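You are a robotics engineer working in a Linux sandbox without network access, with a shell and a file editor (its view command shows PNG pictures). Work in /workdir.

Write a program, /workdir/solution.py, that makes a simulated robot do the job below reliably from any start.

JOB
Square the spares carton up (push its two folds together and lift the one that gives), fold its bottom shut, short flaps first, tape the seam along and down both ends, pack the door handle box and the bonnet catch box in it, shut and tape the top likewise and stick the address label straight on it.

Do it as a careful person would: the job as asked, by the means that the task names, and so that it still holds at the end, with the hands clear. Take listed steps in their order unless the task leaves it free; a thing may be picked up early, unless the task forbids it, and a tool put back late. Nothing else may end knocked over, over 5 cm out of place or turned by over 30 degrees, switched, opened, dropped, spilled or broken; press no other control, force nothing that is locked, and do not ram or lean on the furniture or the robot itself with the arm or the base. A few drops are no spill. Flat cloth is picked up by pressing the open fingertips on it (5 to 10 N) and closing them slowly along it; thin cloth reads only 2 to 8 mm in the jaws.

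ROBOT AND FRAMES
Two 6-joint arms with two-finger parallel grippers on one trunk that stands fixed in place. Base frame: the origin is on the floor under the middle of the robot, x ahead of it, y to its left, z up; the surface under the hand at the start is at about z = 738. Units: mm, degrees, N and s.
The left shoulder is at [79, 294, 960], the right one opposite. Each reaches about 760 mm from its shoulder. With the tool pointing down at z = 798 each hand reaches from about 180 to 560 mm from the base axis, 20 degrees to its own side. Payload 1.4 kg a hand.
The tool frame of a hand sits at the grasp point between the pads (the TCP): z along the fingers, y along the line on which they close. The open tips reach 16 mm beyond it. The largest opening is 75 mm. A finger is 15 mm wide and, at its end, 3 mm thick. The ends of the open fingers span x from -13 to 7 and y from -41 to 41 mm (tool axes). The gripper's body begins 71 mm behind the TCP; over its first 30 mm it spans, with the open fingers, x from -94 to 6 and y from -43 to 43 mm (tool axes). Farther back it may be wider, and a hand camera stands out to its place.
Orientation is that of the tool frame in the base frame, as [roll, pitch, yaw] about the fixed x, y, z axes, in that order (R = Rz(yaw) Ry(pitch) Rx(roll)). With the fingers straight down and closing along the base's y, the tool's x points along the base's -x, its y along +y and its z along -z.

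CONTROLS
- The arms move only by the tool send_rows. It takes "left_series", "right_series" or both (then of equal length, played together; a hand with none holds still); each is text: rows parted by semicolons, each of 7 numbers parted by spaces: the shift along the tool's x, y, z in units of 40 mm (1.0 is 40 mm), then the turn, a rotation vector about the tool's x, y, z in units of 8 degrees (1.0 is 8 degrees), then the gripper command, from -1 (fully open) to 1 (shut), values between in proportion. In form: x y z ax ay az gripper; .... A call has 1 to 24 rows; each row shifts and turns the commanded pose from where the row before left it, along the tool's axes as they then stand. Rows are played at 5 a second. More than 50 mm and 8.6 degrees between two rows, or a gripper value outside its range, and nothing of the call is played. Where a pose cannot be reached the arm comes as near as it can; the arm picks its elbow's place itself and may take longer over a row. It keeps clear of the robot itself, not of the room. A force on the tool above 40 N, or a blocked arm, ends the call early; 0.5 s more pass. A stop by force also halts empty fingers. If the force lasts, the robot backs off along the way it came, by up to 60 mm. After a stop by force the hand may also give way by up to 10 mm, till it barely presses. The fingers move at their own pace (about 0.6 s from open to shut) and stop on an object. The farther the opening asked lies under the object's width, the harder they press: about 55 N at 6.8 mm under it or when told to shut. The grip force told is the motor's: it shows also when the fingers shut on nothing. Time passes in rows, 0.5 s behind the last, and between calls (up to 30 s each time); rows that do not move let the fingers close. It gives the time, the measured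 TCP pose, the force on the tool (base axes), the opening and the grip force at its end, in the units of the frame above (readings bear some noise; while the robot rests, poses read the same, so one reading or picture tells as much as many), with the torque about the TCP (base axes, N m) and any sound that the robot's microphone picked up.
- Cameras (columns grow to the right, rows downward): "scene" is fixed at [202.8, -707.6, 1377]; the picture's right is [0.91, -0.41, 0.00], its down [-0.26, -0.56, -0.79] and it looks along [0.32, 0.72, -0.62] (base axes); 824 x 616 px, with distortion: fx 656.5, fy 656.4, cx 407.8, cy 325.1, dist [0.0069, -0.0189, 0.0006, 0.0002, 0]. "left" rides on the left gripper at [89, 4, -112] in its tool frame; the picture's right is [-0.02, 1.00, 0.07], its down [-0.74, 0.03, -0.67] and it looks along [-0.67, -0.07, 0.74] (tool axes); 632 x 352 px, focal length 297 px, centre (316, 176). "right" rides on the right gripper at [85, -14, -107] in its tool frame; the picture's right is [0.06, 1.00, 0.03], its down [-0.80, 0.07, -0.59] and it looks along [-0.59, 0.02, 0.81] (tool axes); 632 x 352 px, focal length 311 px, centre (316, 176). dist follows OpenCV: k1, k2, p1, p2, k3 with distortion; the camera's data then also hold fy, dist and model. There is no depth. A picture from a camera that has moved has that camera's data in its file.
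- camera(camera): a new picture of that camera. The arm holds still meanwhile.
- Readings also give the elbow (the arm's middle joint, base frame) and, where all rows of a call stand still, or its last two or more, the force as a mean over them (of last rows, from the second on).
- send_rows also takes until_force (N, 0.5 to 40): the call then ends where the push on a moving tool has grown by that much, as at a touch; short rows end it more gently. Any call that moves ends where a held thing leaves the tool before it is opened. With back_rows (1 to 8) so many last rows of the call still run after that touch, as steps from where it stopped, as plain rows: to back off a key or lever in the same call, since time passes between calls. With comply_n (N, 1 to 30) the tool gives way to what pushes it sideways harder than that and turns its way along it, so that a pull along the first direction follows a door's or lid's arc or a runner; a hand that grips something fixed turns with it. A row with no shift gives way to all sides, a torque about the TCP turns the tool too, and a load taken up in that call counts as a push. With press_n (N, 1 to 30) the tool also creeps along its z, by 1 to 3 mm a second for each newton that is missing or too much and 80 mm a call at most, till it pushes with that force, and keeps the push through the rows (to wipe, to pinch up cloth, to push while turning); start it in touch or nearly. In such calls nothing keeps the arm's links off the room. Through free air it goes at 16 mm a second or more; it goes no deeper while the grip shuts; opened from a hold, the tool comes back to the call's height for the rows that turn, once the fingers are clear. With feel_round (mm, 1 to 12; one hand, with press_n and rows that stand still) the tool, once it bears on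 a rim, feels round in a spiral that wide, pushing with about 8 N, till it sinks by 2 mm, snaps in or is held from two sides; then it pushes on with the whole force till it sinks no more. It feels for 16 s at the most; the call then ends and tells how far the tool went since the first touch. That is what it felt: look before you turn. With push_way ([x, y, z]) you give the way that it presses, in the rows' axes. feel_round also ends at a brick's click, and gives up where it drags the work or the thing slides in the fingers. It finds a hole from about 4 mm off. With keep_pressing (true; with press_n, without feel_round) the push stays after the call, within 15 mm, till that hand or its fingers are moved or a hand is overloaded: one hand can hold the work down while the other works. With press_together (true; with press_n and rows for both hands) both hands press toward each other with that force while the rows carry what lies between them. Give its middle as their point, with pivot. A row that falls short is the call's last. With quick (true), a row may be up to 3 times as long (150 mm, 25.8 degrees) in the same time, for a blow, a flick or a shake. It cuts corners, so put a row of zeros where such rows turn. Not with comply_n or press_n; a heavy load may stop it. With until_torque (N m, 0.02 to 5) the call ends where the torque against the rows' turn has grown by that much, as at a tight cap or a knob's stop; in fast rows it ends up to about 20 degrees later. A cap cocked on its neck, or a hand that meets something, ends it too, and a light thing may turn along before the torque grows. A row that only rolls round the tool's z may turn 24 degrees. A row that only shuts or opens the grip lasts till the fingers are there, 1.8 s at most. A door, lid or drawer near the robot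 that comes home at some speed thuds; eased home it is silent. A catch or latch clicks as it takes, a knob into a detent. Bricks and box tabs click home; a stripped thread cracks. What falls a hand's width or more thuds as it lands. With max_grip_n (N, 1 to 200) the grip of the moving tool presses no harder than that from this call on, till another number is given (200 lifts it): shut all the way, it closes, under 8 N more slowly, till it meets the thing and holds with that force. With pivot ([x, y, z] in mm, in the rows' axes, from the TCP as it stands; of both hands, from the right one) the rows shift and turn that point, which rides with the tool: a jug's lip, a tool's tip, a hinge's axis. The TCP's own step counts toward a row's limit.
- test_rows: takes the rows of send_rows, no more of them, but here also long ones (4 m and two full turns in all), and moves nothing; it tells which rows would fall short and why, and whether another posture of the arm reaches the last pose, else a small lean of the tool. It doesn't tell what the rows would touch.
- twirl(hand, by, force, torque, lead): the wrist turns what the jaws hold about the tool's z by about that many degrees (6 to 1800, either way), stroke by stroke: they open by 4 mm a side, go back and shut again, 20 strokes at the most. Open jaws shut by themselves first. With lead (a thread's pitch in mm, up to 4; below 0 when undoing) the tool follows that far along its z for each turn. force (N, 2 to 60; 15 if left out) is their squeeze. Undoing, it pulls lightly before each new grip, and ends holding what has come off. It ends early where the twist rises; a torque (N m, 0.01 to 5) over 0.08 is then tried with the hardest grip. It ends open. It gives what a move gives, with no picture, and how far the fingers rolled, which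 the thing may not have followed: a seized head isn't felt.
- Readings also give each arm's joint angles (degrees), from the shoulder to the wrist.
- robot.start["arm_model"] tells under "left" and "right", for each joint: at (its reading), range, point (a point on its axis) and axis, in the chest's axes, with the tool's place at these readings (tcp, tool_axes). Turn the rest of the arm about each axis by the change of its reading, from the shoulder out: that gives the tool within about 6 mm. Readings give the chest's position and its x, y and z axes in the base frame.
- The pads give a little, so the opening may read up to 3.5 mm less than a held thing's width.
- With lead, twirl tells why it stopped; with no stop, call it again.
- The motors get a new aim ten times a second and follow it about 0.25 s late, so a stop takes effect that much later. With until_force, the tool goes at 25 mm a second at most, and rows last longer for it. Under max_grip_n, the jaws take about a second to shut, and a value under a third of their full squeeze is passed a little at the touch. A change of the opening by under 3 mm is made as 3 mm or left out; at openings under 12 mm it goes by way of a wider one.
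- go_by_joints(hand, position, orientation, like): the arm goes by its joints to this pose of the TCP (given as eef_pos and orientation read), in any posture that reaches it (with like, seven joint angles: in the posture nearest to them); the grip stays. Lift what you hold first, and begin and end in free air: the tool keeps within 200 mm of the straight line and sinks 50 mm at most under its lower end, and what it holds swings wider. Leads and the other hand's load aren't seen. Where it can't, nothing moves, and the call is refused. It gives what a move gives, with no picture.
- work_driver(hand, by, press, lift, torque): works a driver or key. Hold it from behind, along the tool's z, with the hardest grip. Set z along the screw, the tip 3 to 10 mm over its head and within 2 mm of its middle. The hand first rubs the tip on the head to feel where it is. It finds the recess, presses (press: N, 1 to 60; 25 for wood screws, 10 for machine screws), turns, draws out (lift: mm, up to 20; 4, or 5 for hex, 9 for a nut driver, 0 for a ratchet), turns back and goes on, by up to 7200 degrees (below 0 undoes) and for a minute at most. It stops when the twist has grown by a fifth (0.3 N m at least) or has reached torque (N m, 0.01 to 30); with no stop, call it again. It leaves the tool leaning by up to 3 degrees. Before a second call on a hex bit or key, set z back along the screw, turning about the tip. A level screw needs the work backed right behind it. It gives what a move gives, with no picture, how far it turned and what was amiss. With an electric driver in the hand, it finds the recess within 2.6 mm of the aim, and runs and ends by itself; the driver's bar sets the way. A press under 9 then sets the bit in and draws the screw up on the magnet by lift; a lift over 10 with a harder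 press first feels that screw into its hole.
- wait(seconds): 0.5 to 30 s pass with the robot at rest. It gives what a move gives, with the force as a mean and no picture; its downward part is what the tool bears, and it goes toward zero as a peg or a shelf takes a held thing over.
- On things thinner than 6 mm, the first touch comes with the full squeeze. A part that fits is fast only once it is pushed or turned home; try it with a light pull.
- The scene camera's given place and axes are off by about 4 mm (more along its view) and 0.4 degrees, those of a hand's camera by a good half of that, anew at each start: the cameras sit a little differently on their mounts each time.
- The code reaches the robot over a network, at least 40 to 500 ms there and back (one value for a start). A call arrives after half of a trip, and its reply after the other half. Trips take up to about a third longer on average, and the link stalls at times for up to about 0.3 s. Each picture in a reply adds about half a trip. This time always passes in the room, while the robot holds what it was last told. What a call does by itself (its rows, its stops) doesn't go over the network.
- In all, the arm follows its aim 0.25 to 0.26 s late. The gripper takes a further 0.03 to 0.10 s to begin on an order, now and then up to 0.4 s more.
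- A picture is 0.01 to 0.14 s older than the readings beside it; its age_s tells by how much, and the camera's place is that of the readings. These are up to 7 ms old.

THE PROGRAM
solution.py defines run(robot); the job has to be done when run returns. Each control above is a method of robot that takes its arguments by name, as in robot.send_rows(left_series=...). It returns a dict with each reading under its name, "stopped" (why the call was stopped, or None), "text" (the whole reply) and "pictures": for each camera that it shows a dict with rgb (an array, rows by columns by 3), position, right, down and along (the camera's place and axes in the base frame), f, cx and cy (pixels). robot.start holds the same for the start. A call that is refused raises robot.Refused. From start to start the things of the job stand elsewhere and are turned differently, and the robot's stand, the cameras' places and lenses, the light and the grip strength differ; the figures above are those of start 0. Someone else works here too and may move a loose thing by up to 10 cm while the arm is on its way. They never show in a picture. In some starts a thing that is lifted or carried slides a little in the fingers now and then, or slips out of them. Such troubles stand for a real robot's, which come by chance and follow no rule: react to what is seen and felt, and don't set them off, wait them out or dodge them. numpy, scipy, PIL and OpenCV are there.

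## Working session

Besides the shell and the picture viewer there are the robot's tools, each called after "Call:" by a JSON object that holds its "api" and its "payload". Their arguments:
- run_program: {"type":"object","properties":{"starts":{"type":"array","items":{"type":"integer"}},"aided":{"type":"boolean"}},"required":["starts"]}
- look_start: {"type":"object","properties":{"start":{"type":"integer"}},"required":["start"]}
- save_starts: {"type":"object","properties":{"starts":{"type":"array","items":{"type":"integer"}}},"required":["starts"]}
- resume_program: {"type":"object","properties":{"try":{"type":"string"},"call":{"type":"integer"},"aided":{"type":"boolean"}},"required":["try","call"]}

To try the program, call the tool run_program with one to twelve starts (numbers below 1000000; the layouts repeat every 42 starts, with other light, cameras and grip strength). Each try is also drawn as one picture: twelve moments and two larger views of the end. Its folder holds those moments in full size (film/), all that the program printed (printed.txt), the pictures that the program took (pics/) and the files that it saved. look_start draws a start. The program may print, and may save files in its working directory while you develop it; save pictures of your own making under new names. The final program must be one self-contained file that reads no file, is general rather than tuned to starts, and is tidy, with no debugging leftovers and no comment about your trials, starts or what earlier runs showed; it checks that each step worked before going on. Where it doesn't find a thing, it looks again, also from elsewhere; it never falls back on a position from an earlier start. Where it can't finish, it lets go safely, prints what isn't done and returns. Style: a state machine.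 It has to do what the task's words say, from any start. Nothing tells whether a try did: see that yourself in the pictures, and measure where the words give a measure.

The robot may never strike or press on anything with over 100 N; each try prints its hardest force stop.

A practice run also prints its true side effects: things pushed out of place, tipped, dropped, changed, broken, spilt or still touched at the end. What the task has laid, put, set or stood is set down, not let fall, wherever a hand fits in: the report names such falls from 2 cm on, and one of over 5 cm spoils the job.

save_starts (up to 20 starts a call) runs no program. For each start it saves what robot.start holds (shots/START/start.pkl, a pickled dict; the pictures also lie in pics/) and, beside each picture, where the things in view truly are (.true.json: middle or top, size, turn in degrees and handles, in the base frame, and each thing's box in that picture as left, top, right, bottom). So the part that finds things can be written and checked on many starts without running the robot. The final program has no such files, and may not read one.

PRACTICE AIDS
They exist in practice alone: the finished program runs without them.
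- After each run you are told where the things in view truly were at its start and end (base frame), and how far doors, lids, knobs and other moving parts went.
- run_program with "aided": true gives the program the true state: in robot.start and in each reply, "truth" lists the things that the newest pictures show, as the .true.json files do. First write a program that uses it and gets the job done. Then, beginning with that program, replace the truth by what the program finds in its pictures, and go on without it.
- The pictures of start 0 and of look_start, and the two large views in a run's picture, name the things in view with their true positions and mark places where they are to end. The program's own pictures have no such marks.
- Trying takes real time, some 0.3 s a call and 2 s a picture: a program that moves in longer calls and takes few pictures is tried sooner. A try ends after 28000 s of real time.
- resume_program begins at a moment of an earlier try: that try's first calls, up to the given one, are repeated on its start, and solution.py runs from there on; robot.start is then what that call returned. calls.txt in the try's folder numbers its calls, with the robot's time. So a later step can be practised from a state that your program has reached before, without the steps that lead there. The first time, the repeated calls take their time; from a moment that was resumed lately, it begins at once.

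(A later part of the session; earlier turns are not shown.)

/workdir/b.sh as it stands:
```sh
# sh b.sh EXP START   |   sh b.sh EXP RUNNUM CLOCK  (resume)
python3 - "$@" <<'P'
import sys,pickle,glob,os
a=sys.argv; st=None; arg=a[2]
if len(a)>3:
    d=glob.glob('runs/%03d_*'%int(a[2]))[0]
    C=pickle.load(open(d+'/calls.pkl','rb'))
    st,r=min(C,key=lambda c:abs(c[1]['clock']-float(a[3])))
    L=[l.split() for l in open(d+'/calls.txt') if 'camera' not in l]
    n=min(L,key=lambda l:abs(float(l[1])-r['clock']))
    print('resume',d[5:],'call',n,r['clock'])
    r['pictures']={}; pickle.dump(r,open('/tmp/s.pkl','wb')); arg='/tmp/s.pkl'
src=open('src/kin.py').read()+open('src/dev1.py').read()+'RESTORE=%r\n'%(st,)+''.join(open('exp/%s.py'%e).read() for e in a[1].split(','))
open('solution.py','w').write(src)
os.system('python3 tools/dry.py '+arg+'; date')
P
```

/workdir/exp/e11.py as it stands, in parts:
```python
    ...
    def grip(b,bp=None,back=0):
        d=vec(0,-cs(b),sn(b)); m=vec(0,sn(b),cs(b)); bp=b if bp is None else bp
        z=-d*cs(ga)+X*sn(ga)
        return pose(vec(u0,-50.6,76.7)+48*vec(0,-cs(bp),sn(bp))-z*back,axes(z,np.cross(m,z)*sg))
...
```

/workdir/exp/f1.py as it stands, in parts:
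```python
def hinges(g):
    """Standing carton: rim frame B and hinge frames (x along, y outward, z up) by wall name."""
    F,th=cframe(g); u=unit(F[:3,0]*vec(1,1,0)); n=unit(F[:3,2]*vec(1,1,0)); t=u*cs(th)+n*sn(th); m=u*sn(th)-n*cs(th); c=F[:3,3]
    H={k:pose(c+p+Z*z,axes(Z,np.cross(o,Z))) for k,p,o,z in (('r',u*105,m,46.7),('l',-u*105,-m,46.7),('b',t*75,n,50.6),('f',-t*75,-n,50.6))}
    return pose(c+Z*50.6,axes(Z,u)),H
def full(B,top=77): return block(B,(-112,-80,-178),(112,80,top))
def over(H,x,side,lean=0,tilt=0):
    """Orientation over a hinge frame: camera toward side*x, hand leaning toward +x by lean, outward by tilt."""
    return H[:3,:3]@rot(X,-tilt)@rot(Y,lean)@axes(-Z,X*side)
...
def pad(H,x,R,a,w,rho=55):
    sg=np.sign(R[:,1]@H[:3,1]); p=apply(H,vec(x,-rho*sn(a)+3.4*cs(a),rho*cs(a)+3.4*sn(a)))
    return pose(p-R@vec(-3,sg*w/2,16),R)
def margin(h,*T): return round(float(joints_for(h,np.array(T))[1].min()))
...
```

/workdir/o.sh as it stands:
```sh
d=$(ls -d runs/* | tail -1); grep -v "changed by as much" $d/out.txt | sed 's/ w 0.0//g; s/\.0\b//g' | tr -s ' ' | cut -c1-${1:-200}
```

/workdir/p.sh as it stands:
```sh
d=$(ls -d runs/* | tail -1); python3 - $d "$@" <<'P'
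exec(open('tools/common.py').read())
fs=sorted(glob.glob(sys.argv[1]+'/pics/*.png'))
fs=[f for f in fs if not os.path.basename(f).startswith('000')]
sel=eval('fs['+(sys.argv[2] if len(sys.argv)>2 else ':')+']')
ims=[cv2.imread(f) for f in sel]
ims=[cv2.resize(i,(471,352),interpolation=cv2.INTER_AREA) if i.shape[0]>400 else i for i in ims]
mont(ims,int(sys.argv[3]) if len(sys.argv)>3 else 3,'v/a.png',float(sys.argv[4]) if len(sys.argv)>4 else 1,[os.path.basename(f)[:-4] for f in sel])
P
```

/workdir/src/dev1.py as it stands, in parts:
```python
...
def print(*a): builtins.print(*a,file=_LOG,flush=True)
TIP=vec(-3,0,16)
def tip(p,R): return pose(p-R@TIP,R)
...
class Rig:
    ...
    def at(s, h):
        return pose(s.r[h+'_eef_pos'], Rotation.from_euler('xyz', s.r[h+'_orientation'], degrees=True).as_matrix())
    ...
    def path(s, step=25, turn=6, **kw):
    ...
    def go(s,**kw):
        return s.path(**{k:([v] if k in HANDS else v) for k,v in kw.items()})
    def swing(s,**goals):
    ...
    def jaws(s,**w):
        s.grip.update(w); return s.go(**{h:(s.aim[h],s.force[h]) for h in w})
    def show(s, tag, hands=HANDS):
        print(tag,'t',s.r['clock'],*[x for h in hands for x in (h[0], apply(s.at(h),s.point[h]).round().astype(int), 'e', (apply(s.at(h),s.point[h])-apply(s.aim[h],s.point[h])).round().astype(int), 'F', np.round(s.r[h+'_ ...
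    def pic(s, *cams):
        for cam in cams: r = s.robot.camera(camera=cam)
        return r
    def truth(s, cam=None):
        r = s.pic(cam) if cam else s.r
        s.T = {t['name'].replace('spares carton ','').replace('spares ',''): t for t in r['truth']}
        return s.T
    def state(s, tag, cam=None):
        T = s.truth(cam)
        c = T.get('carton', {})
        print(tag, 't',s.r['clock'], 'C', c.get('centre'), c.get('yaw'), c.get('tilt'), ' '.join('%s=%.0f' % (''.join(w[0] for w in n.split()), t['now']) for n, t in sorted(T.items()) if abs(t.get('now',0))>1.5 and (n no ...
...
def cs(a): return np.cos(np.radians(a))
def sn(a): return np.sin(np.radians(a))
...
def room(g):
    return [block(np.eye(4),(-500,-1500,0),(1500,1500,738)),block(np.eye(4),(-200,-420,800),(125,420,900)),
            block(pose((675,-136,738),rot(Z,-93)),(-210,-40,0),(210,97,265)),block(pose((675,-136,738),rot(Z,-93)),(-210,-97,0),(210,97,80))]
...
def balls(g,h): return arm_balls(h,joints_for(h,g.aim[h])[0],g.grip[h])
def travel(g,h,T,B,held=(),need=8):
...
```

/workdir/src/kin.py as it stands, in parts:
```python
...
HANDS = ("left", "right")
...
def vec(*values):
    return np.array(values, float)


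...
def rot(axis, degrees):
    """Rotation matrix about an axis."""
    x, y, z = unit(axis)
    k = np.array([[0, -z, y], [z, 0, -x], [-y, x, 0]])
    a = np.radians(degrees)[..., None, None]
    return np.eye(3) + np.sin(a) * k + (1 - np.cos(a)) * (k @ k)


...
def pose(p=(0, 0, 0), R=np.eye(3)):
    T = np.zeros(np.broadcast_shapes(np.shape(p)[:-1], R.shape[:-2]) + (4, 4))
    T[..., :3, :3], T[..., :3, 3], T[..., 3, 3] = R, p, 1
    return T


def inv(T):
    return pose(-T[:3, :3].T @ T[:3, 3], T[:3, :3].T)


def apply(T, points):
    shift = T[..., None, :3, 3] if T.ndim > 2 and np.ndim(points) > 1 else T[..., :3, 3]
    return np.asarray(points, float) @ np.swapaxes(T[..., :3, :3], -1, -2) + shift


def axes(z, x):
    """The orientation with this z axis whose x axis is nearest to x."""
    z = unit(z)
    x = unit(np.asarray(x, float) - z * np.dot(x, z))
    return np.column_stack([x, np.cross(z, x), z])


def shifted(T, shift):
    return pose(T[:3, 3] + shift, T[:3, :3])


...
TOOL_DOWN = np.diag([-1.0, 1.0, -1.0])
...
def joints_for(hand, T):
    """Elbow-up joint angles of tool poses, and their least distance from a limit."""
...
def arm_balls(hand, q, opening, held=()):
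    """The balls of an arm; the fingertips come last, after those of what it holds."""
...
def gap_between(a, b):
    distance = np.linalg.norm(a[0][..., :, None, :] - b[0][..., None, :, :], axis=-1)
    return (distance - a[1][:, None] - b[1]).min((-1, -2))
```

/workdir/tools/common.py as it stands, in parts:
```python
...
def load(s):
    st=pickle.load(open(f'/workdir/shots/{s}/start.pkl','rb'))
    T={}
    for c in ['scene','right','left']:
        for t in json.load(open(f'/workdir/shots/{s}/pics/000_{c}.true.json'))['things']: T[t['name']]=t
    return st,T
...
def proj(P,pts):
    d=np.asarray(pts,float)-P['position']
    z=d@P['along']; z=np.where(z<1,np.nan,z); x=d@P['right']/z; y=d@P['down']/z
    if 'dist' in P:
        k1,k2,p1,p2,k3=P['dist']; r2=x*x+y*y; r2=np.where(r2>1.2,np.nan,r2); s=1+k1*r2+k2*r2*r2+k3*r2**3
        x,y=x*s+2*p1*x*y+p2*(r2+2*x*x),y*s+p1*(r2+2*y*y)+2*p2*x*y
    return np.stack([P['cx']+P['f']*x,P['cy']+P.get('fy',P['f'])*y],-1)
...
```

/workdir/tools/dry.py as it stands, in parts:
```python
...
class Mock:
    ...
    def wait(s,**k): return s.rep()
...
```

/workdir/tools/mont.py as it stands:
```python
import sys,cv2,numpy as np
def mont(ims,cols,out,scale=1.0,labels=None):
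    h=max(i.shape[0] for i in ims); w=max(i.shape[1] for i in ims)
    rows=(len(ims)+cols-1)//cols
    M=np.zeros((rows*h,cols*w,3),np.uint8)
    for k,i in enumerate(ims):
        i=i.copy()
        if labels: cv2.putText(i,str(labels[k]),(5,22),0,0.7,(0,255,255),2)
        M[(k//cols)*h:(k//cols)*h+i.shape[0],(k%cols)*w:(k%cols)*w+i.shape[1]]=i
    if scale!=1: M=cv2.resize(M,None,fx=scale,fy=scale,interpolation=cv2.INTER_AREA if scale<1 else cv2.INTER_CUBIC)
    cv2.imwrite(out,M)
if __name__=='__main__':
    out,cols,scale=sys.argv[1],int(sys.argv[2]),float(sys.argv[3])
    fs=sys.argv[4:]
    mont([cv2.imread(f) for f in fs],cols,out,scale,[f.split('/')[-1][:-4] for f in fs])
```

Call:
{"api": "resume_program", "payload": {"try": "022_start13", "call": 61, "aided": true}}

```text
start 13: the program ran to its end; ended at 176 s after 34 calls; force stops 1, the hardest at 61 N; side effects: parcel back bottom is still touched; picture: runs/023_start13/film.png
truly, at the start (base frame, mm): spares carton middle [394.0, -155.0, 740.0], turned -100.0 degrees; door handle box middle [347.0, 103.0, 755.0], turned -130.0 degrees; spares carton inside top [350.0, -148.0, 817.0], turned -100.0 degrees; bonnet catch box middle [358.0, 258.0, 756.0], turned 29.0 degrees; address label middle [545.0, 205.0, 814.0], turned -101.0 degrees; spares carton left bottom flap middle [316.0, -111.0, 747.0], turned to 0.0 degrees (shut 90.0, open 0.0); spares carton front bottom flap middle [307.0, -140.0, 740.0], turned to 0.0 degrees (shut 90.0, open 0.0); label feeder middle [571.0, 199.0, 776.0], turned -101.0 degrees; spares carton left wall middle [399.0, -126.0, 747.0], turned to 2.0 degrees (shut 90.0, open 0.0); spares carton back bottom flap middle [281.0, -288.0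, 749.0], turned to 0.0 degrees (shut 90.0, open 0.0); spares carton right bottom flap middle [280.0, -318.0, 743.0], turned to -0.0 degrees (shut 90.0, open 0.0); spares carton back wall middle [368.0, -303.0, 749.0], turned to 178.0 degrees (shut 90.0, open 0.0); spares carton left top flap middle [483.0, -140.0, 747.0], turned to 0.0 degrees (shut 90.0, open 0.0); spares carton front top flap middle [482.0, -171.0, 740.0], turned to 0.0 degrees (shut 90.0, open 0.0); spares carton right wall middle [363.0, -333.0, 743.0], turned to 2.0 degrees (shut 90.0, open 0.0); spares carton back top flap middle [456.0, -318.0, 749.0], turned to 0.0 degrees (shut 90.0, open 0.0)
truly, at the end (base frame, mm): spares carton middle [463.0, -199.0, 879.0], turned 21.0 degrees; door handle box middle [344.0, 106.0, 755.0], turned -134.0 degrees; spares carton inside top [433.0, -124.0, 916.0], turned 21.0 degrees; address label middle [545.0, 205.0, 814.0], turned -101.0 degrees; spares carton back bottom flap middle [409.0, -43.0, 953.0], turned to -5.3 degrees (shut 90.0, open 0.0); spares carton front bottom flap middle [449.0, -165.0, 950.0], turned to 52.1 degrees (shut 90.0, open 0.0); spares carton left bottom flap middle [373.0, -149.0, 919.0], turned to 89.2 degrees (shut 90.0, open 0.0); spares carton right bottom flap middle [500.0, -96.0, 919.0], turned to 89.1 degrees (shut 90.0, open 0.0); spares carton back wall middle [413.0, -54.0, 865.0], turned to 92.6 degrees (shut 90.0, open 0.0); spares carton left wall middle [338.0, -165.0, 872.0], turned to 87.4 degrees (shut 90.0, open 0.0); spares carton right wall middle [538.0, -88.0, 872.0], turned to 87.4 degrees (shut 90.0, open 0.0); spares carton back top flap middle [415.0, -59.0, 776.0], turned to -5.2 degrees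 (shut 90.0, open 0.0); spares carton left top flap middle [342.0, -173.0, 787.0], turned to 0.7 degrees (shut 90.0, open 0.0); spares carton front top flap middle [464.0, -203.0, 791.0], turned to 6.9 degrees (shut 90.0, open 0.0); spares carton right top flap middle [541.0, -96.0, 788.0], turned to 0.0 degrees (shut 90.0, open 0.0); leaflet middle [674.0, -136.0, 871.0], turned -93.0 degrees
truly, parts that move: spares carton left bottom flap turns from 90 (shut) to 0 (open) degrees: 0 at the start, 0 to 152.4 on the way, 89.2 at the end; spares carton front bottom flap turns from 90 (shut) to 0 (open) degrees: 0 at the start, -7.6 to 89.7 on the way, 52.1 at the end; spares carton left wall turns from 90 (shut) to 0 (open) degrees: 2 at the start, 2 to 88.2 on the way, 87.4 at the end; spares carton back bottom flap turns from 90 (shut) to 0 (open) degrees: 0 at the start, -10.3 to 39.2 on the way, -5.3 at the end; spares carton right bottom flap turns from 90 (shut) to 0 (open) degrees: -0 at the start, -0 to 153 on the way, 89.1 at the end; spares carton back wall turns from 90 (shut) to 0 (open) degrees: 178 at the start, 91.8 to 178 on the way, 92.6 at the end; spares carton left top flap turns from 90 (shut) to 0 (open) degrees: 0 at the start, 0 to 0.7 on the way, 0.7 at the end; spares carton front top flap turns from 90 (shut) to 0 (open) degrees: 0 at the start, 0 to 19.4 on the way, 6.9 at the end
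```

```bash
cd /workdir && sh o.sh; sh p.sh 1: 4
```

```text
# take left b 28
took b t 109.8 C [298, -72, 865] -79 90 bbf=-4 lbf=87 lw=88 rbf=87
2.6
# 31
turned t 117.2 C [429, -149, 865] 15 90 bbf=-4 lbf=87 lw=87 rbf=87
# [np.float64(89), np.float64(19), np.float64(-3)] [20, 49, 13, 30]
0 t 124.2 C [429, -149, 865] 15 90 bbf=-4 lbf=87 lw=87 rbf=87
 t 124.2 l [398 -11 972] e [-1 0 0] F [-2 1 -1] r [ 425 -137 969] e [ 0 -1 -3] F [ 1 0 -1]
10 t 125.1 C [430, -149, 865] 15 90 fbf=5 lbf=87 lw=88 rbf=87
 t 125.1 l [401 -19 973] e [0 1 2] F [-2 5 0] r [ 423 -129 970] e [ 0 -2 -2] F [ 2 -3 0]
20 t 126.1 C [430, -149, 865] 15 90 bbf=10 fbf=10 lbf=87 lw=88 rbf=87
 t 126.1 l [403 -27 973] e [0 1 3] F [-1 5 2] r [ 421 -125 970] e [ 1 -6 -1] F [ 1 -4 1]
35 t 127.3 C [430, -149, 865] 15 90 bbf=18 fbf=17 lbf=87 lw=88 rbf=87
 t 127.3 l [405 -34 972] e [-2 6 6] F [-2 5 6] r [ 420 -118 968] e [ 3 -11 3] F [ 2 -6 5]
50 t 128.6 C [430, -149, 865] 15 90 bbf=39 fbf=41 lbf=88 lw=88 rbf=88
 t 128.6 l [408 -48 965] e [-2 2 7] F [-2 4 7] r [ 417 -103 961] e [ 2 -6 3] F [ 3 -4 7]
65 t 129.7 C [432, -155, 865] 15 90 bbf=23 btf=-3 fbf=33 ftf=5 lbf=88 lw=88 rbf=87
 t 129.7 l [406 -39 975] e [-2 9 33] F [-1 8 20] r [ 420 -115 968] e [ 5 -16 25] F [ 0 -6 19]
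80 t 131.1 C [437, -173, 861] 15 90 bbf=17 btf=-17 fbf=35 ftf=19 lbf=88 lw=88 rbf=87
 t 131.1 l [409 -51 974] e [ 0 2 44] F [-3 7 21] r [ 425 -131 962] e [ 11 -37 32] F [-2 -8 24]
90 t 132.1 C [437, -173, 861] 15 90 bbf=15 btf=-17 fbf=35 ftf=19 lbf=88 lw=88 rbf=87
 t 132.1 l [409 -49 970] e [-1 5 49] F [-2 8 25] r [ 424 -132 956] e [ 10 -39 35] F [-2 -8 28]
70 t 133.6 C [436, -171, 862] 15 90 bbf=17 btf=-16 fbf=36 ftf=18 lbf=88 lw=88 rbf=87
 t 133.6 l [410 -49 977] e [ 1 1 38] F [-2 4 14] r [ 424 -129 963] e [ 9 -31 25] F [-1 -8 15]
STOP stopped in row 4 (left hand): the held thing left the tool; the commanded pose is now the measured one
45 t 135.6 C [437, -165, 869] 16 91 btf=-6 fbf=16 ftf=7 lbf=87 lw=88 rbf=87
 t 135.6 l [403 -22 987] e [0 0 0] F [-1 1 2] r [ 425 -139 981] e [0 0 0] F [1 0 1]
70 t 138.8 C [442, -176, 861] 16 89 bbf=10 btf=-14 fbf=41 ftf=18 lbf=88 lw=88 rbf=87
 t 138.8 l [411 -48 980] e [ 2 2 41] F [-3 7 16] r [ 424 -130 962] e [ 9 -33 24] F [ -3 -10 16]
STOP stopped in row 4 (right hand): the force on the tool passed its limit at 61 N (the readings are from after the stop); th
90 t 140.2 C [448, -190, 864] 18 90 bbf=3 btf=-6 fbf=90 ftf=9 lbf=90 lw=87 rbf=90
 t 140.2 l [413 -52 988] e [0 0 0] F [-1 1 3] r [ 421 -117 924] e [0 0 0] F [ 0 -2 4]
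 t 171.1 l [413 -53 988] e [0 0 0] F [0 2 5] r [ 421 -117 924] e [0 0 0] F [ 0 -1 3]
70 t 173.3 C [459, -206, 864] 19 91 bbf=4 btf=-19 fbf=53 ftf=13 lbf=90 lw=87 rbf=90
 t 173.3 l [419 -68 982] e [ 9 -19 43] F [-2 3 13] r [412 -96 926] e [ -3 2 -12] F [2 0 1]
STOP stopped in row 4 (left hand): the held thing left the tool; the commanded pose is now the measured one
45 t 175.2 C [460, -202, 884] 20 97 bbf=-5 btf=-5 fbf=52 ftf=7 lbf=89 lw=87 rbf=89
 t 175.2 l [411 -48 972] e [0 0 0] F [-1 2 3] r [ 416 -105 949] e [0 0 0] F [-1 0 0]
```

View /workdir/v/a.png

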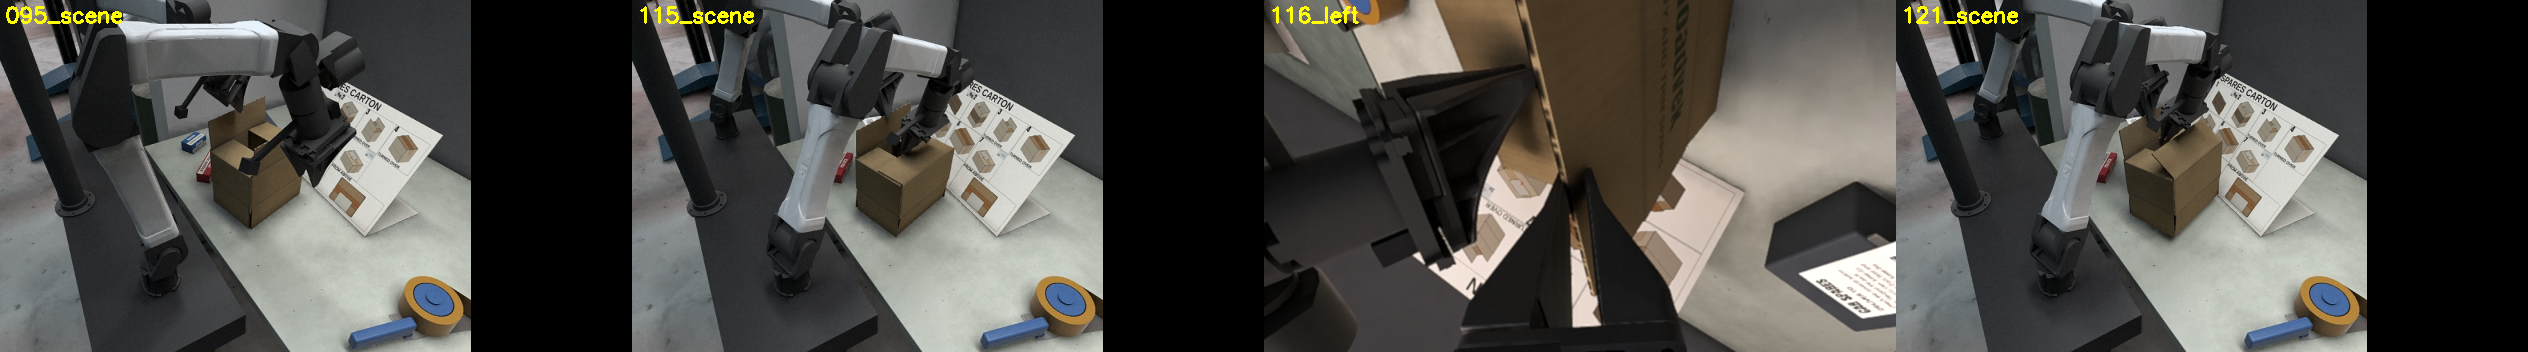

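```bash
cd /workdir && cat > exp/e17.py <<'E'

def main(g):
    g.truth('scene')
    B,H=hinges(g); w=36; g.grip={'left':w,'right':w}
    K={'left':('b',-15,-1,-1),'right':('f',-15,1,1)}
    def P(a,f,rho=50): return {h:(pad(H[k],x,over(H[k],x,s,l*8,np.interp(a,(0,75),(20,42))),a,w,rho),H[k][:3,:3]@vec(0,-cs(a),-sn(a))*f) for h,(k,x,s,l) in K.items()}
    print('#',[gap_between(*[arm_balls(h,joints_for(h,P(a,0)[h][0])[0],w) for h in HANDS]).round() for a in (0,45,65,90)],[margin(h,P(a,0)[h][0]) for h in HANDS for a in (0,90)])
    for h in HANDS: travel(g,h,shifted(P(-15,0)[h][0],Z*35),room(g)+[full(B)])
    g.go(**P(-15,0))
    for a,f in ((0,0),(10,3),(20,6),(35,7),(50,7),(65,7),(80,7),(90,8),(70,2),(40,0),(70,2),(90,8.1),(70,2),(40,0)):
        g.go(**P(a,f),step=6); g.state(a); g.show('  ')
        if f==8.1: g.pic('scene','left'); g.r=g.robot.wait(seconds=30); g.show('  ')
    g.r=g.robot.wait(seconds=15); g.state('15s','scene')
E
sh b.sh f1,e17 23 117
```

```text
dry ok 25 calls
# [np.float64(84.0), np.float64(27.0), np.float64(16.0), np.float64(13.0)] [29, 57, 11, 30]

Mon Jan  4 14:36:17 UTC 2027
resume 023_start13 call ['71', '117.2', 's', 'send_rows'] 117.2
```

Call:
{"api": "resume_program", "payload": {"try": "023_start13", "call": 71, "aided": true}}

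```text
start 13: the program ran to its end; ended at 188 s after 25 calls; force stops 0; side effects: none; picture: runs/024_start13/film.png
truly, at the start (base frame, mm): spares carton middle [394.0, -155.0, 740.0], turned -100.0 degrees; door handle box middle [347.0, 103.0, 755.0], turned -130.0 degrees; spares carton inside top [350.0, -148.0, 817.0], turned -100.0 degrees; bonnet catch box middle [358.0, 258.0, 756.0], turned 29.0 degrees; address label middle [545.0, 205.0, 814.0], turned -101.0 degrees; spares carton left bottom flap middle [316.0, -111.0, 747.0], turned to 0.0 degrees (shut 90.0, open 0.0); spares carton front bottom flap middle [307.0, -140.0, 740.0], turned to 0.0 degrees (shut 90.0, open 0.0); label feeder middle [571.0, 199.0, 776.0], turned -101.0 degrees; spares carton left wall middle [399.0, -126.0, 747.0], turned to 2.0 degrees (shut 90.0, open 0.0); spares carton back bottom flap middle [281.0, -288.0, 749.0], turned to 0.0 degrees (shut 90.0, open 0.0); spares carton right bottom flap middle [280.0, -318.0, 743.0], turned to -0.0 degrees (shut 90.0, open 0.0); spares carton back wall middle [368.0, -303.0, 749.0], turned to 178.0 degrees (shut 90.0, open 0.0); spares carton left top flap middle [483.0, -140.0, 747.0], turned to 0.0 degrees (shut 90.0, open 0.0); spares carton front top flap middle [482.0, -171.0, 740.0], turned to 0.0 degrees (shut 90.0, open 0.0); spares carton right wall middle [363.0, -333.0, 743.0], turned to 2.0 degrees (shut 90.0, open 0.0); spares carton back top flap middle [456.0, -318.0, 749.0], turned to 0.0 degrees (shut 90.0, open 0.0)
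truly, at the end (base frame, mm): spares carton middle [433.0, -148.0, 865.0], turned 16.0 degrees; door handle box middle [344.0, 106.0, 755.0], turned -134.0 degrees; spares carton inside top [411.0, -75.0, 910.0], turned 16.0 degrees; bonnet catch box middle [358.0, 258.0, 756.0], turned 29.0 degrees; address label middle [545.0, 205.0, 814.0], turned -101.0 degrees; spares carton front bottom flap middle [424.0, -119.0, 938.0], turned to 53.2 degrees (shut 90.0, open 0.0); spares carton back bottom flap middle [403.0, -29.0, 939.0], turned to 53.1 degrees (shut 90.0, open 0.0); spares carton left bottom flap middle [348.0, -94.0, 913.0], turned to 88.5 degrees (shut 90.0, open 0.0); spares carton right bottom flap middle [479.0, -54.0, 913.0], turned to 88.5 degrees (shut 90.0, open 0.0); spares carton back wall middle [394.0, 1.0, 865.0], turned to 91.8 degrees (shut 90.0, open 0.0); spares carton left wall middle [311.0, -103.0, 865.0], turned to 88.2 degrees (shut 90.0, open 0.0); spares carton back top flap middle [394.0, 0.0, 776.0], turned to 0.2 degrees (shut 90.0, open 0.0); spares carton front top flap middle [432.0, -148.0, 776.0], turned to 1.2 degrees (shut 90.0, open 0.0); spares carton left top flap middle [311.0, -103.0, 780.0], turned to 0.7 degrees (shut 90.0, open 0.0); leaflet middle [674.0, -136.0, 871.0], turned -93.0 degrees; label feeder middle [571.0, 199.0, 776.0], turned -101.0 degrees
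truly, parts that move: spares carton left bottom flap turns from 90 (shut) to 0 (open) degrees: 0 at the start, 0 to 95.8 on the way, 88.5 at the end; spares carton front bottom flap turns from 90 (shut) to 0 (open) degrees: 0 at the start, -1.4 to 90.3 on the way, 53.2 at the end; spares carton left wall turns from 90 (shut) to 0 (open) degrees: 2 at the start, 2 to 88.2 on the way, 88.2 at the end; spares carton back bottom flap turns from 90 (shut) to 0 (open) degrees: 0 at the start, -7.2 to 90.3 on the way, 53.1 at the end; spares carton right bottom flap turns from 90 (shut) to 0 (open) degrees: -0 at the start, -0 to 95.7 on the way, 88.5 at the end; spares carton back wall turns from 90 (shut) to 0 (open) degrees: 178 at the start, 91.8 to 178 on the way, 91.8 at the end; spares carton left top flap turns from 90 (shut) to 0 (open) degrees: 0 at the start, 0 to 0.7 on the way, 0.7 at the end; spares carton front top flap turns from 90 (shut) to 0 (open) degrees: 0 at the start, 0 to 2.9 on the way, 1.2 at the end
```

```bash
cd /workdir && sh o.sh; sh p.sh 1: 4
```

```text
# [np.float64(84), np.float64(27), np.float64(16), np.float64(13)] [29, 57, 11, 30]
0 t 124.7 C [429, -149, 865] 15 90 bbf=-4 lbf=87 lw=87 rbf=87
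 t 124.7 l [385 -16 972] e [0 1 0] F [-2 3 -1] r [ 438 -131 969] e [-1 -1 -3] F [-1 1 0]
10 t 125.7 C [431, -149, 865] 16 90 fbf=6 lbf=87 lw=88 rbf=87
 t 125.7 l [386 -25 973] e [-1 0 0] F [-2 3 0] r [ 438 -123 970] e [ 1 -1 -3] F [ 0 -3 1]
20 t 126.7 C [432, -148, 865] 16 90 bbf=12 fbf=12 lbf=87 lw=88 rbf=87
 t 126.7 l [388 -33 973] e [-1 0 2] F [-2 7 3] r [ 436 -117 970] e [ 1 -3 -1] F [ 2 -6 3]
35 t 127.7 C [432, -148, 865] 16 90 bbf=22 fbf=23 lbf=87 lw=88 rbf=87
 t 127.7 l [390 -40 972] e [-2 4 5] F [0 6 8] r [ 434 -110 969] e [ 3 -7 2] F [ 3 -6 8]
50 t 128.8 C [432, -148, 865] 16 90 bbf=46 fbf=44 lbf=88 lw=88 rbf=88
 t 128.8 l [393 -53 964] e [-2 1 3] F [-2 5 5] r [432 -98 962] e [ 2 -5 2] F [ 1 -4 7]
65 t 129.8 C [432, -148, 865] 16 90 bbf=70 fbf=65 lbf=89 lw=88 rbf=89
 t 129.8 l [395 -60 951] e [-2 0 0] F [1 2 7] r [430 -91 951] e [ 2 -4 0] F [ 0 -3 7]
80 t 131 C [432, -148, 865] 16 90 bbf=90 fbf=90 lbf=90 lw=88 rbf=90
 t 131 l [395 -62 937] e [-2 2 -3] F [-1 3 8] r [430 -88 934] e [ 3 -5 -5] F [ 0 -3 9]
90 t 132 C [433, -148, 865] 16 90 bbf=90 fbf=90 lbf=90 lw=88 rbf=90
 t 132 l [395 -62 935] e [-3 3 4] F [ 0 4 13] r [430 -90 933] e [ 4 -8 2] F [ 0 -3 13]
70 t 133.4 C [432, -147, 865] 16 90 bbf=78 fbf=77 lbf=89 lw=88 rbf=89
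 t 133.4 l [395 -61 947] e [-1 1 -1] F [0 2 3] r [430 -89 946] e [ 2 -3 -2] F [-1 -2 3]
40 t 134.8 C [432, -147, 865] 16 90 bbf=46 fbf=47 lbf=88 lw=88 rbf=88
 t 134.8 l [393 -46 966] e [0 1 1] F [-1 1 0] r [ 431 -100 964] e [ 0 -1 -1] F [-1 0 -1]
70 t 136.2 C [432, -148, 865] 16 90 bbf=74 fbf=69 lbf=89 lw=88 rbf=89
 t 136.2 l [396 -58 948] e [-1 4 0] F [1 2 4] r [428 -90 951] e [ 1 -4 3] F [-1 -2 3]
90 t 137.6 C [433, -150, 865] 16 90 bbf=90 fbf=90 ftf=3 lbf=90 lw=88 rbf=90
 t 137.6 l [397 -61 935] e [-1 5 4] F [-1 4 11] r [429 -91 933] e [ 3 -9 2] F [ 0 -2 12]
 t 168.5 l [397 -61 935] e [-1 5 4] F [-1 2 11] r [429 -91 933] e [ 3 -9 2] F [ 0 -2 11]
70 t 169.9 C [433, -148, 865] 16 90 bbf=78 fbf=77 lbf=89 lw=88 rbf=89
 t 169.9 l [397 -59 947] e [ 0 2 -1] F [1 2 3] r [428 -88 946] e [ 1 -3 -1] F [ 1 -2 2]
40 t 171.3 C [433, -148, 865] 16 90 bbf=53 fbf=53 lbf=88 lw=88 rbf=88
 t 171.3 l [392 -46 967] e [-1 1 1] F [0 1 0] r [ 431 -100 965] e [0 0 0] F [-2 -1 0]
15s t 186.9 C [433, -148, 865] 16 90 bbf=53 fbf=53 lbf=88 lw=88 rbf=88
```

View /workdir/v/a.png

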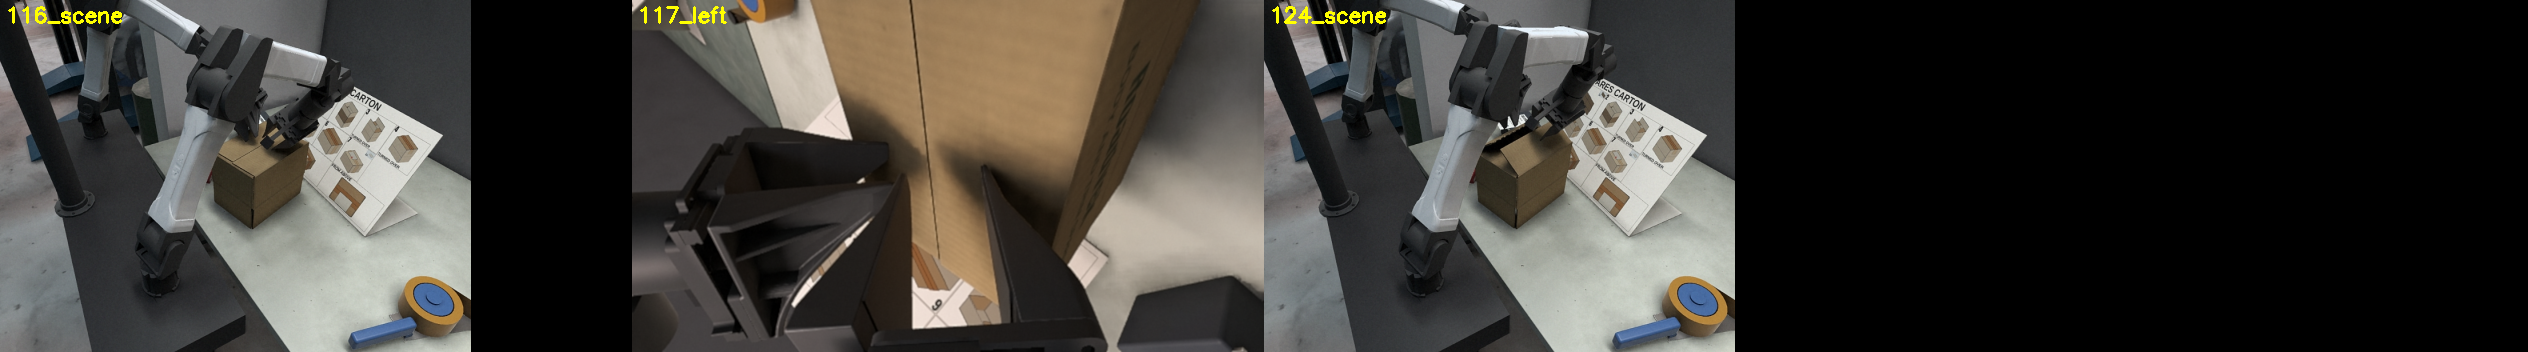

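```bash
cd /workdir
cat > exp/f2.py <<'E'

KNOWN=('carton','inside','door handle box','bonnet catch box','address label','label feeder','leaflet','blue tape gun')
G=pose([-58,-17,2],rot(Y,-30)@TOOL_DOWN)
ROLLER=vec(141,-50,0)
def gun(g,tag,B,*cams):
    if cams: g.truth(cams[0]); [g.pic(c) for c in cams[1:]]
    g.state(tag); T=g.T; R=B[:3,:3]
    print('    roller',apply(inv(B)@g.at('right')@inv(G),ROLLER).round(),'F',(g.r['right_force']@R).round(),'L',apply(inv(B)@g.at('left'),TIP).round(),(g.r['left_force']@R).round(),[(n,T[n]) for n in T if 'flap' not in n and 'wall' not in n and n not in KNOWN])
def work(B,x,z,phi,fx=0,fz=0,y=0):
    R=axes(-Y,X*cs(phi)-Z*sn(phi))
    return B@pose(vec(x,y,z)-R@ROLLER,R)@G,B[:3,:3]@vec(fx,0,fz)
def getgun(g):
    A=pose([487,-555,767],rot(Z,-15))@G; g.grip['right']=60
    g.swing(right=shifted(A,Z*150)); g.go(right=shifted(A,Z*50)); g.go(right=A,step=10); g.jaws(right=0)
    g.load['right']=(4.5,tuple(float(x) for x in apply(inv(G),vec(10,0,0)))); g.point['right']=apply(inv(G),ROLLER)
    g.go(right=shifted(A,Z*260),step=15)
def hold(B,x,z,f=0,lean=40): return B@tip(vec(x,0,z),rot(Y,-lean)@TOOL_DOWN),-Z*f
E
cat > exp/e18.py <<'E'

def main(g):
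    g.truth('scene'); B,H=hinges(g); B=shifted(B,Z*3.4)
    g.go(**{h:shifted(g.aim[h],Z*50+Y*s*50) for h,s in zip(HANDS,(1,-1))})
    getgun(g); g.show('gun')
    g.grip['left']=50; g.swing(left=hold(B,-70,70)[0])
    g.path(left=[hold(B,-70,35),hold(B,-70,15,6),hold(B,-70,2,13)],step=6); gun(g,'hold',B)
    W=[(160,20,85),(150,-50,85),(128,-50,85),(121,-50,85,-2),(121,-50,85,-3.5),(121,-30,85,-3),(121,-5,85,-3),(117,9,80,-2,-2),(105,12.5,75,0,-5),(80,12.5,75,0,-6),(50,12.5,75,0,-6)]
    print('#',[margin('right',work(B,*w)[0]) for w in W],[round(gap_between(arm_balls('right',joints_for('right',work(B,*w)[0])[0],22),balls(g,'left'))) for w in W])
    g.swing(right=work(B,130,60,80,y=-60)[0]); gun(g,'over',B,'left')
    for i,w in enumerate(W):
        g.go(right=work(B,*w),step=5 if i>1 else 15); gun(g,w,B,*{4:('scene','right'),7:('scene','left'),10:('scene','left','right')}.get(i,()))
E
sh b.sh f1,f2,e18 24 188
```

```text
[('main', 402, "g.grip['left']=50; g.swing(left=hold(B,-70,70)[0])"), ('swing', 233, 'for h,T in goals.items(): assert joints_for(h,T)[1')] AssertionError(('left', (array([-64. ,  50. ,  30.8,  91.1,  39.3, -77.3]), np.float64(-3.102938966854367))))
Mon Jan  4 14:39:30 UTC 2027
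resume 024_start13 call ['96', '188.2', 's', 'wait'] 188.2
```

```bash
cd /workdir && sed -i 's/def hold(B,x,z,f=0,lean=40): .*/def hold(B,x,z,f=0,lean=45): return B@tip(vec(x,0,z),rot(Z,-15)@rot(Y,-lean)@TOOL_DOWN),-Z*f/' exp/f2.py; sh b.sh f1,f2,e18 24 188
```

```text
# [-123, -84, -64, -58, -58, -66, -77, -57, -25, -18, -4] [12, 22, 21, 21, 21, 18, 14, 13, 13, 15, 45]

[('main', 406, "g.swing(right=work(B,130,60,80,y=-60)[0]); gun(g,'"), ('swing', 233, 'for h,T in goals.items(): assert joints_for(h,T)[1')] AssertionError(('right', (array([  4.4,  57.4,  13.8, 119.6,  59.9,  66.1]), np.float64(-113.68761156915593))))
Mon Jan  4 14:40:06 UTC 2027
resume 024_start13 call ['96', '188.2', 's', 'wait'] 188.2
```

```bash
cd /workdir && cat > /tmp/t.py <<'P'
exec(open('/workdir/tools/common.py').read())
ims=[]
for s in (27,32):
    st,T=load(s); t=T['blue tape gun']; F=pose(t['centre'],rot(Z,t['yaw'])); P=st['pictures']['scene']
    xs=np.arange(-170,190,0.6); ys=np.arange(90,-110,-0.6)
    G=np.stack(list(np.meshgrid(xs,ys))+[np.full((len(ys),len(xs)),25)],-1)
    uv=proj(P,apply(F,G)).astype(np.float32); im=cv2.remap(P['rgb'][:,:,::-1].copy(),uv[...,0],uv[...,1],cv2.INTER_CUBIC)
    im=(255*(im/255.)**0.6).astype(np.uint8)
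    for x,y,r in ((141,-50,12.5),(26,7,55)): cv2.circle(im,(int((x+170)/.6),int((90-y)/.6)),int(r/.6),(0,255,0),1)
    ims.append(im); print(apply(inv(F),P['position']))
for f in sorted(glob.glob('runs/013*/pics/*left*.png'))[-1:]+sorted(glob.glob('runs/013*/pics/*right*.png'))[1:2]:
    ims.append((255*(cv2.imread(f)/255.)**0.6).astype(np.uint8))
mont(ims,2,'v/a.png',1)
P
python3 /tmp/t.py
```

```text
Traceback (most recent call last):
  File "/tmp/t.py", line 4, in <module>
    st,T=load(s); t=T['blue tape gun']; F=pose(t['centre'],rot(Z,t['yaw'])); P=st['pictures']['scene']
                    ~^^^^^^^^^^^^^^^^^
KeyError: 'blue tape gun'
```

View /workdir/v/a.png

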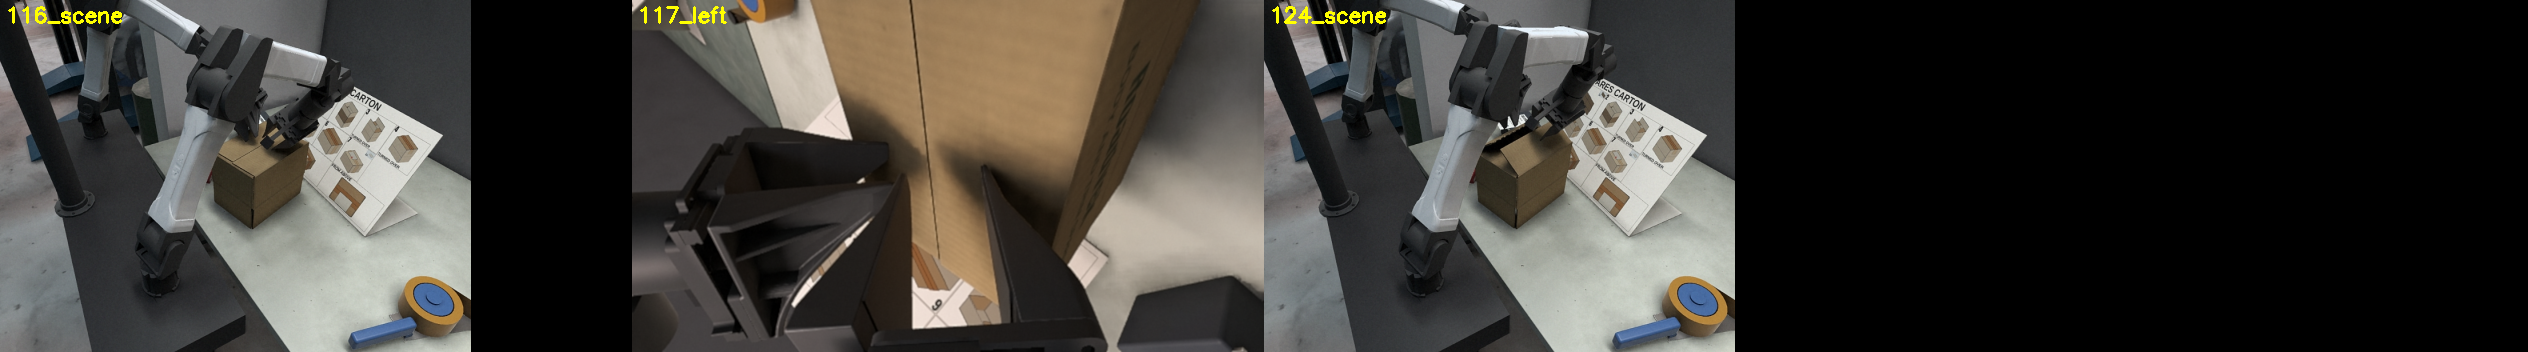

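```bash
cd /workdir && sed -i "s/for s in (27,32):/S=[s for s in range(42) if any('gun' in n for n in load(s)[1])]; print([(s,[(n[:4],t['centre'][:2],t['yaw'],t['size']) for n,t in load(s)[1].items() if 'gun' in n][0]) for s in S])\nfor s in (13,24):/" /tmp/t.py; python3 /tmp/t.py | sed 's/\.0//g'
```

```text
[(4, ('blue', [438, -623], 24, [307, 125, 58])), (5, ('blue', [560, -498], 24, [307, 125, 58])), (10, ('blue', [124, -514], -16, [307, 125, 58])), (12, ('blue', [188, -523], -12, [307, 125, 58])), (15, ('blue', [474, -550], 40, [307, 125, 58])), (22, ('blue', [208, -503], 48, [307, 125, 58])), (24, ('blue', [428, -488], 39, [307, 125, 58])), (25, ('blue', [162, -501], -6, [307, 125, 58])), (33, ('blue', [507, -679], -11, [307, 125, 58])), (39, ('blue', [306, -498], -21, [307, 125, 58]))]Traceback (most recent call last):
  File "/tmp/t.py", line 5, in <module>
    st,T=load(s); t=T['blue tape gun']; F=pose(t['centre'],rot(Z,t['yaw'])); P=st['pictures']['scene']
                    ~^^^^^^^^^^^^^^^^^
KeyError: 'blue tape gun'
```

View /workdir/v/a.png

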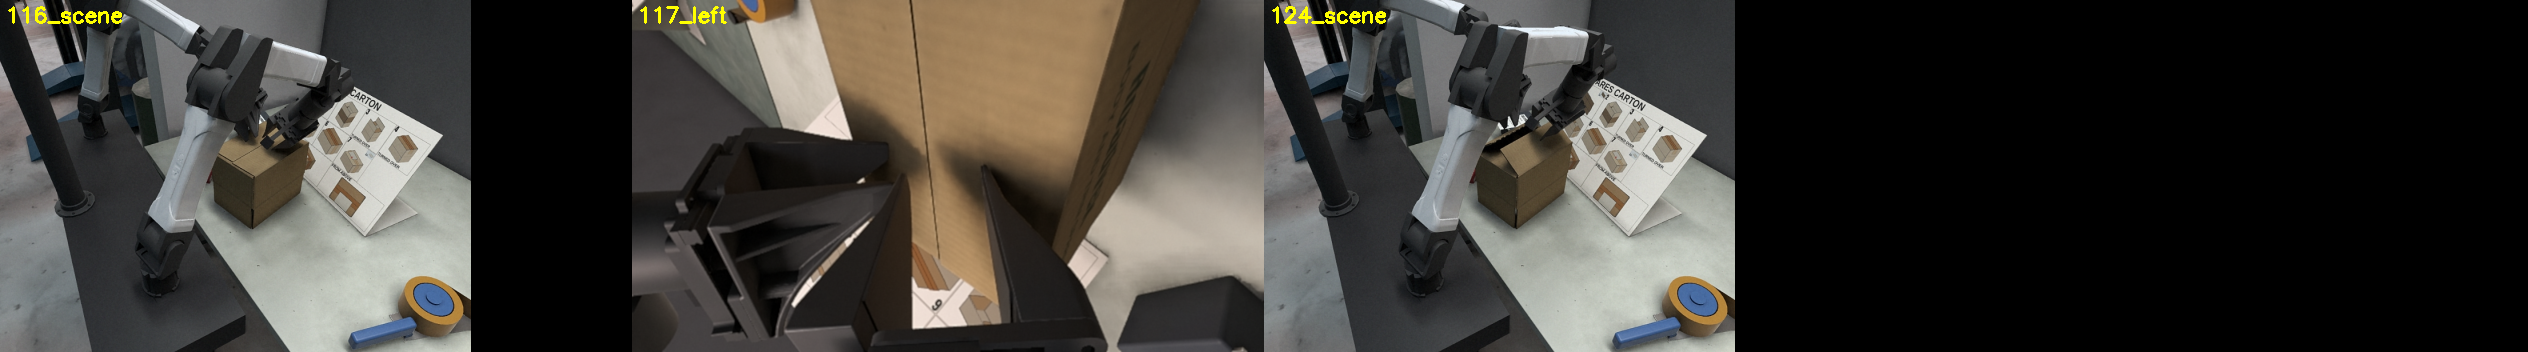

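```bash
cd /workdir && sed -i "s/for s in (13,24):/for s in (4,24):/" /tmp/t.py; python3 /tmp/t.py | tail -2
```

```text
[-497.3 -264.6  901.8]
[-1012.3    78.7  1094.7]
```

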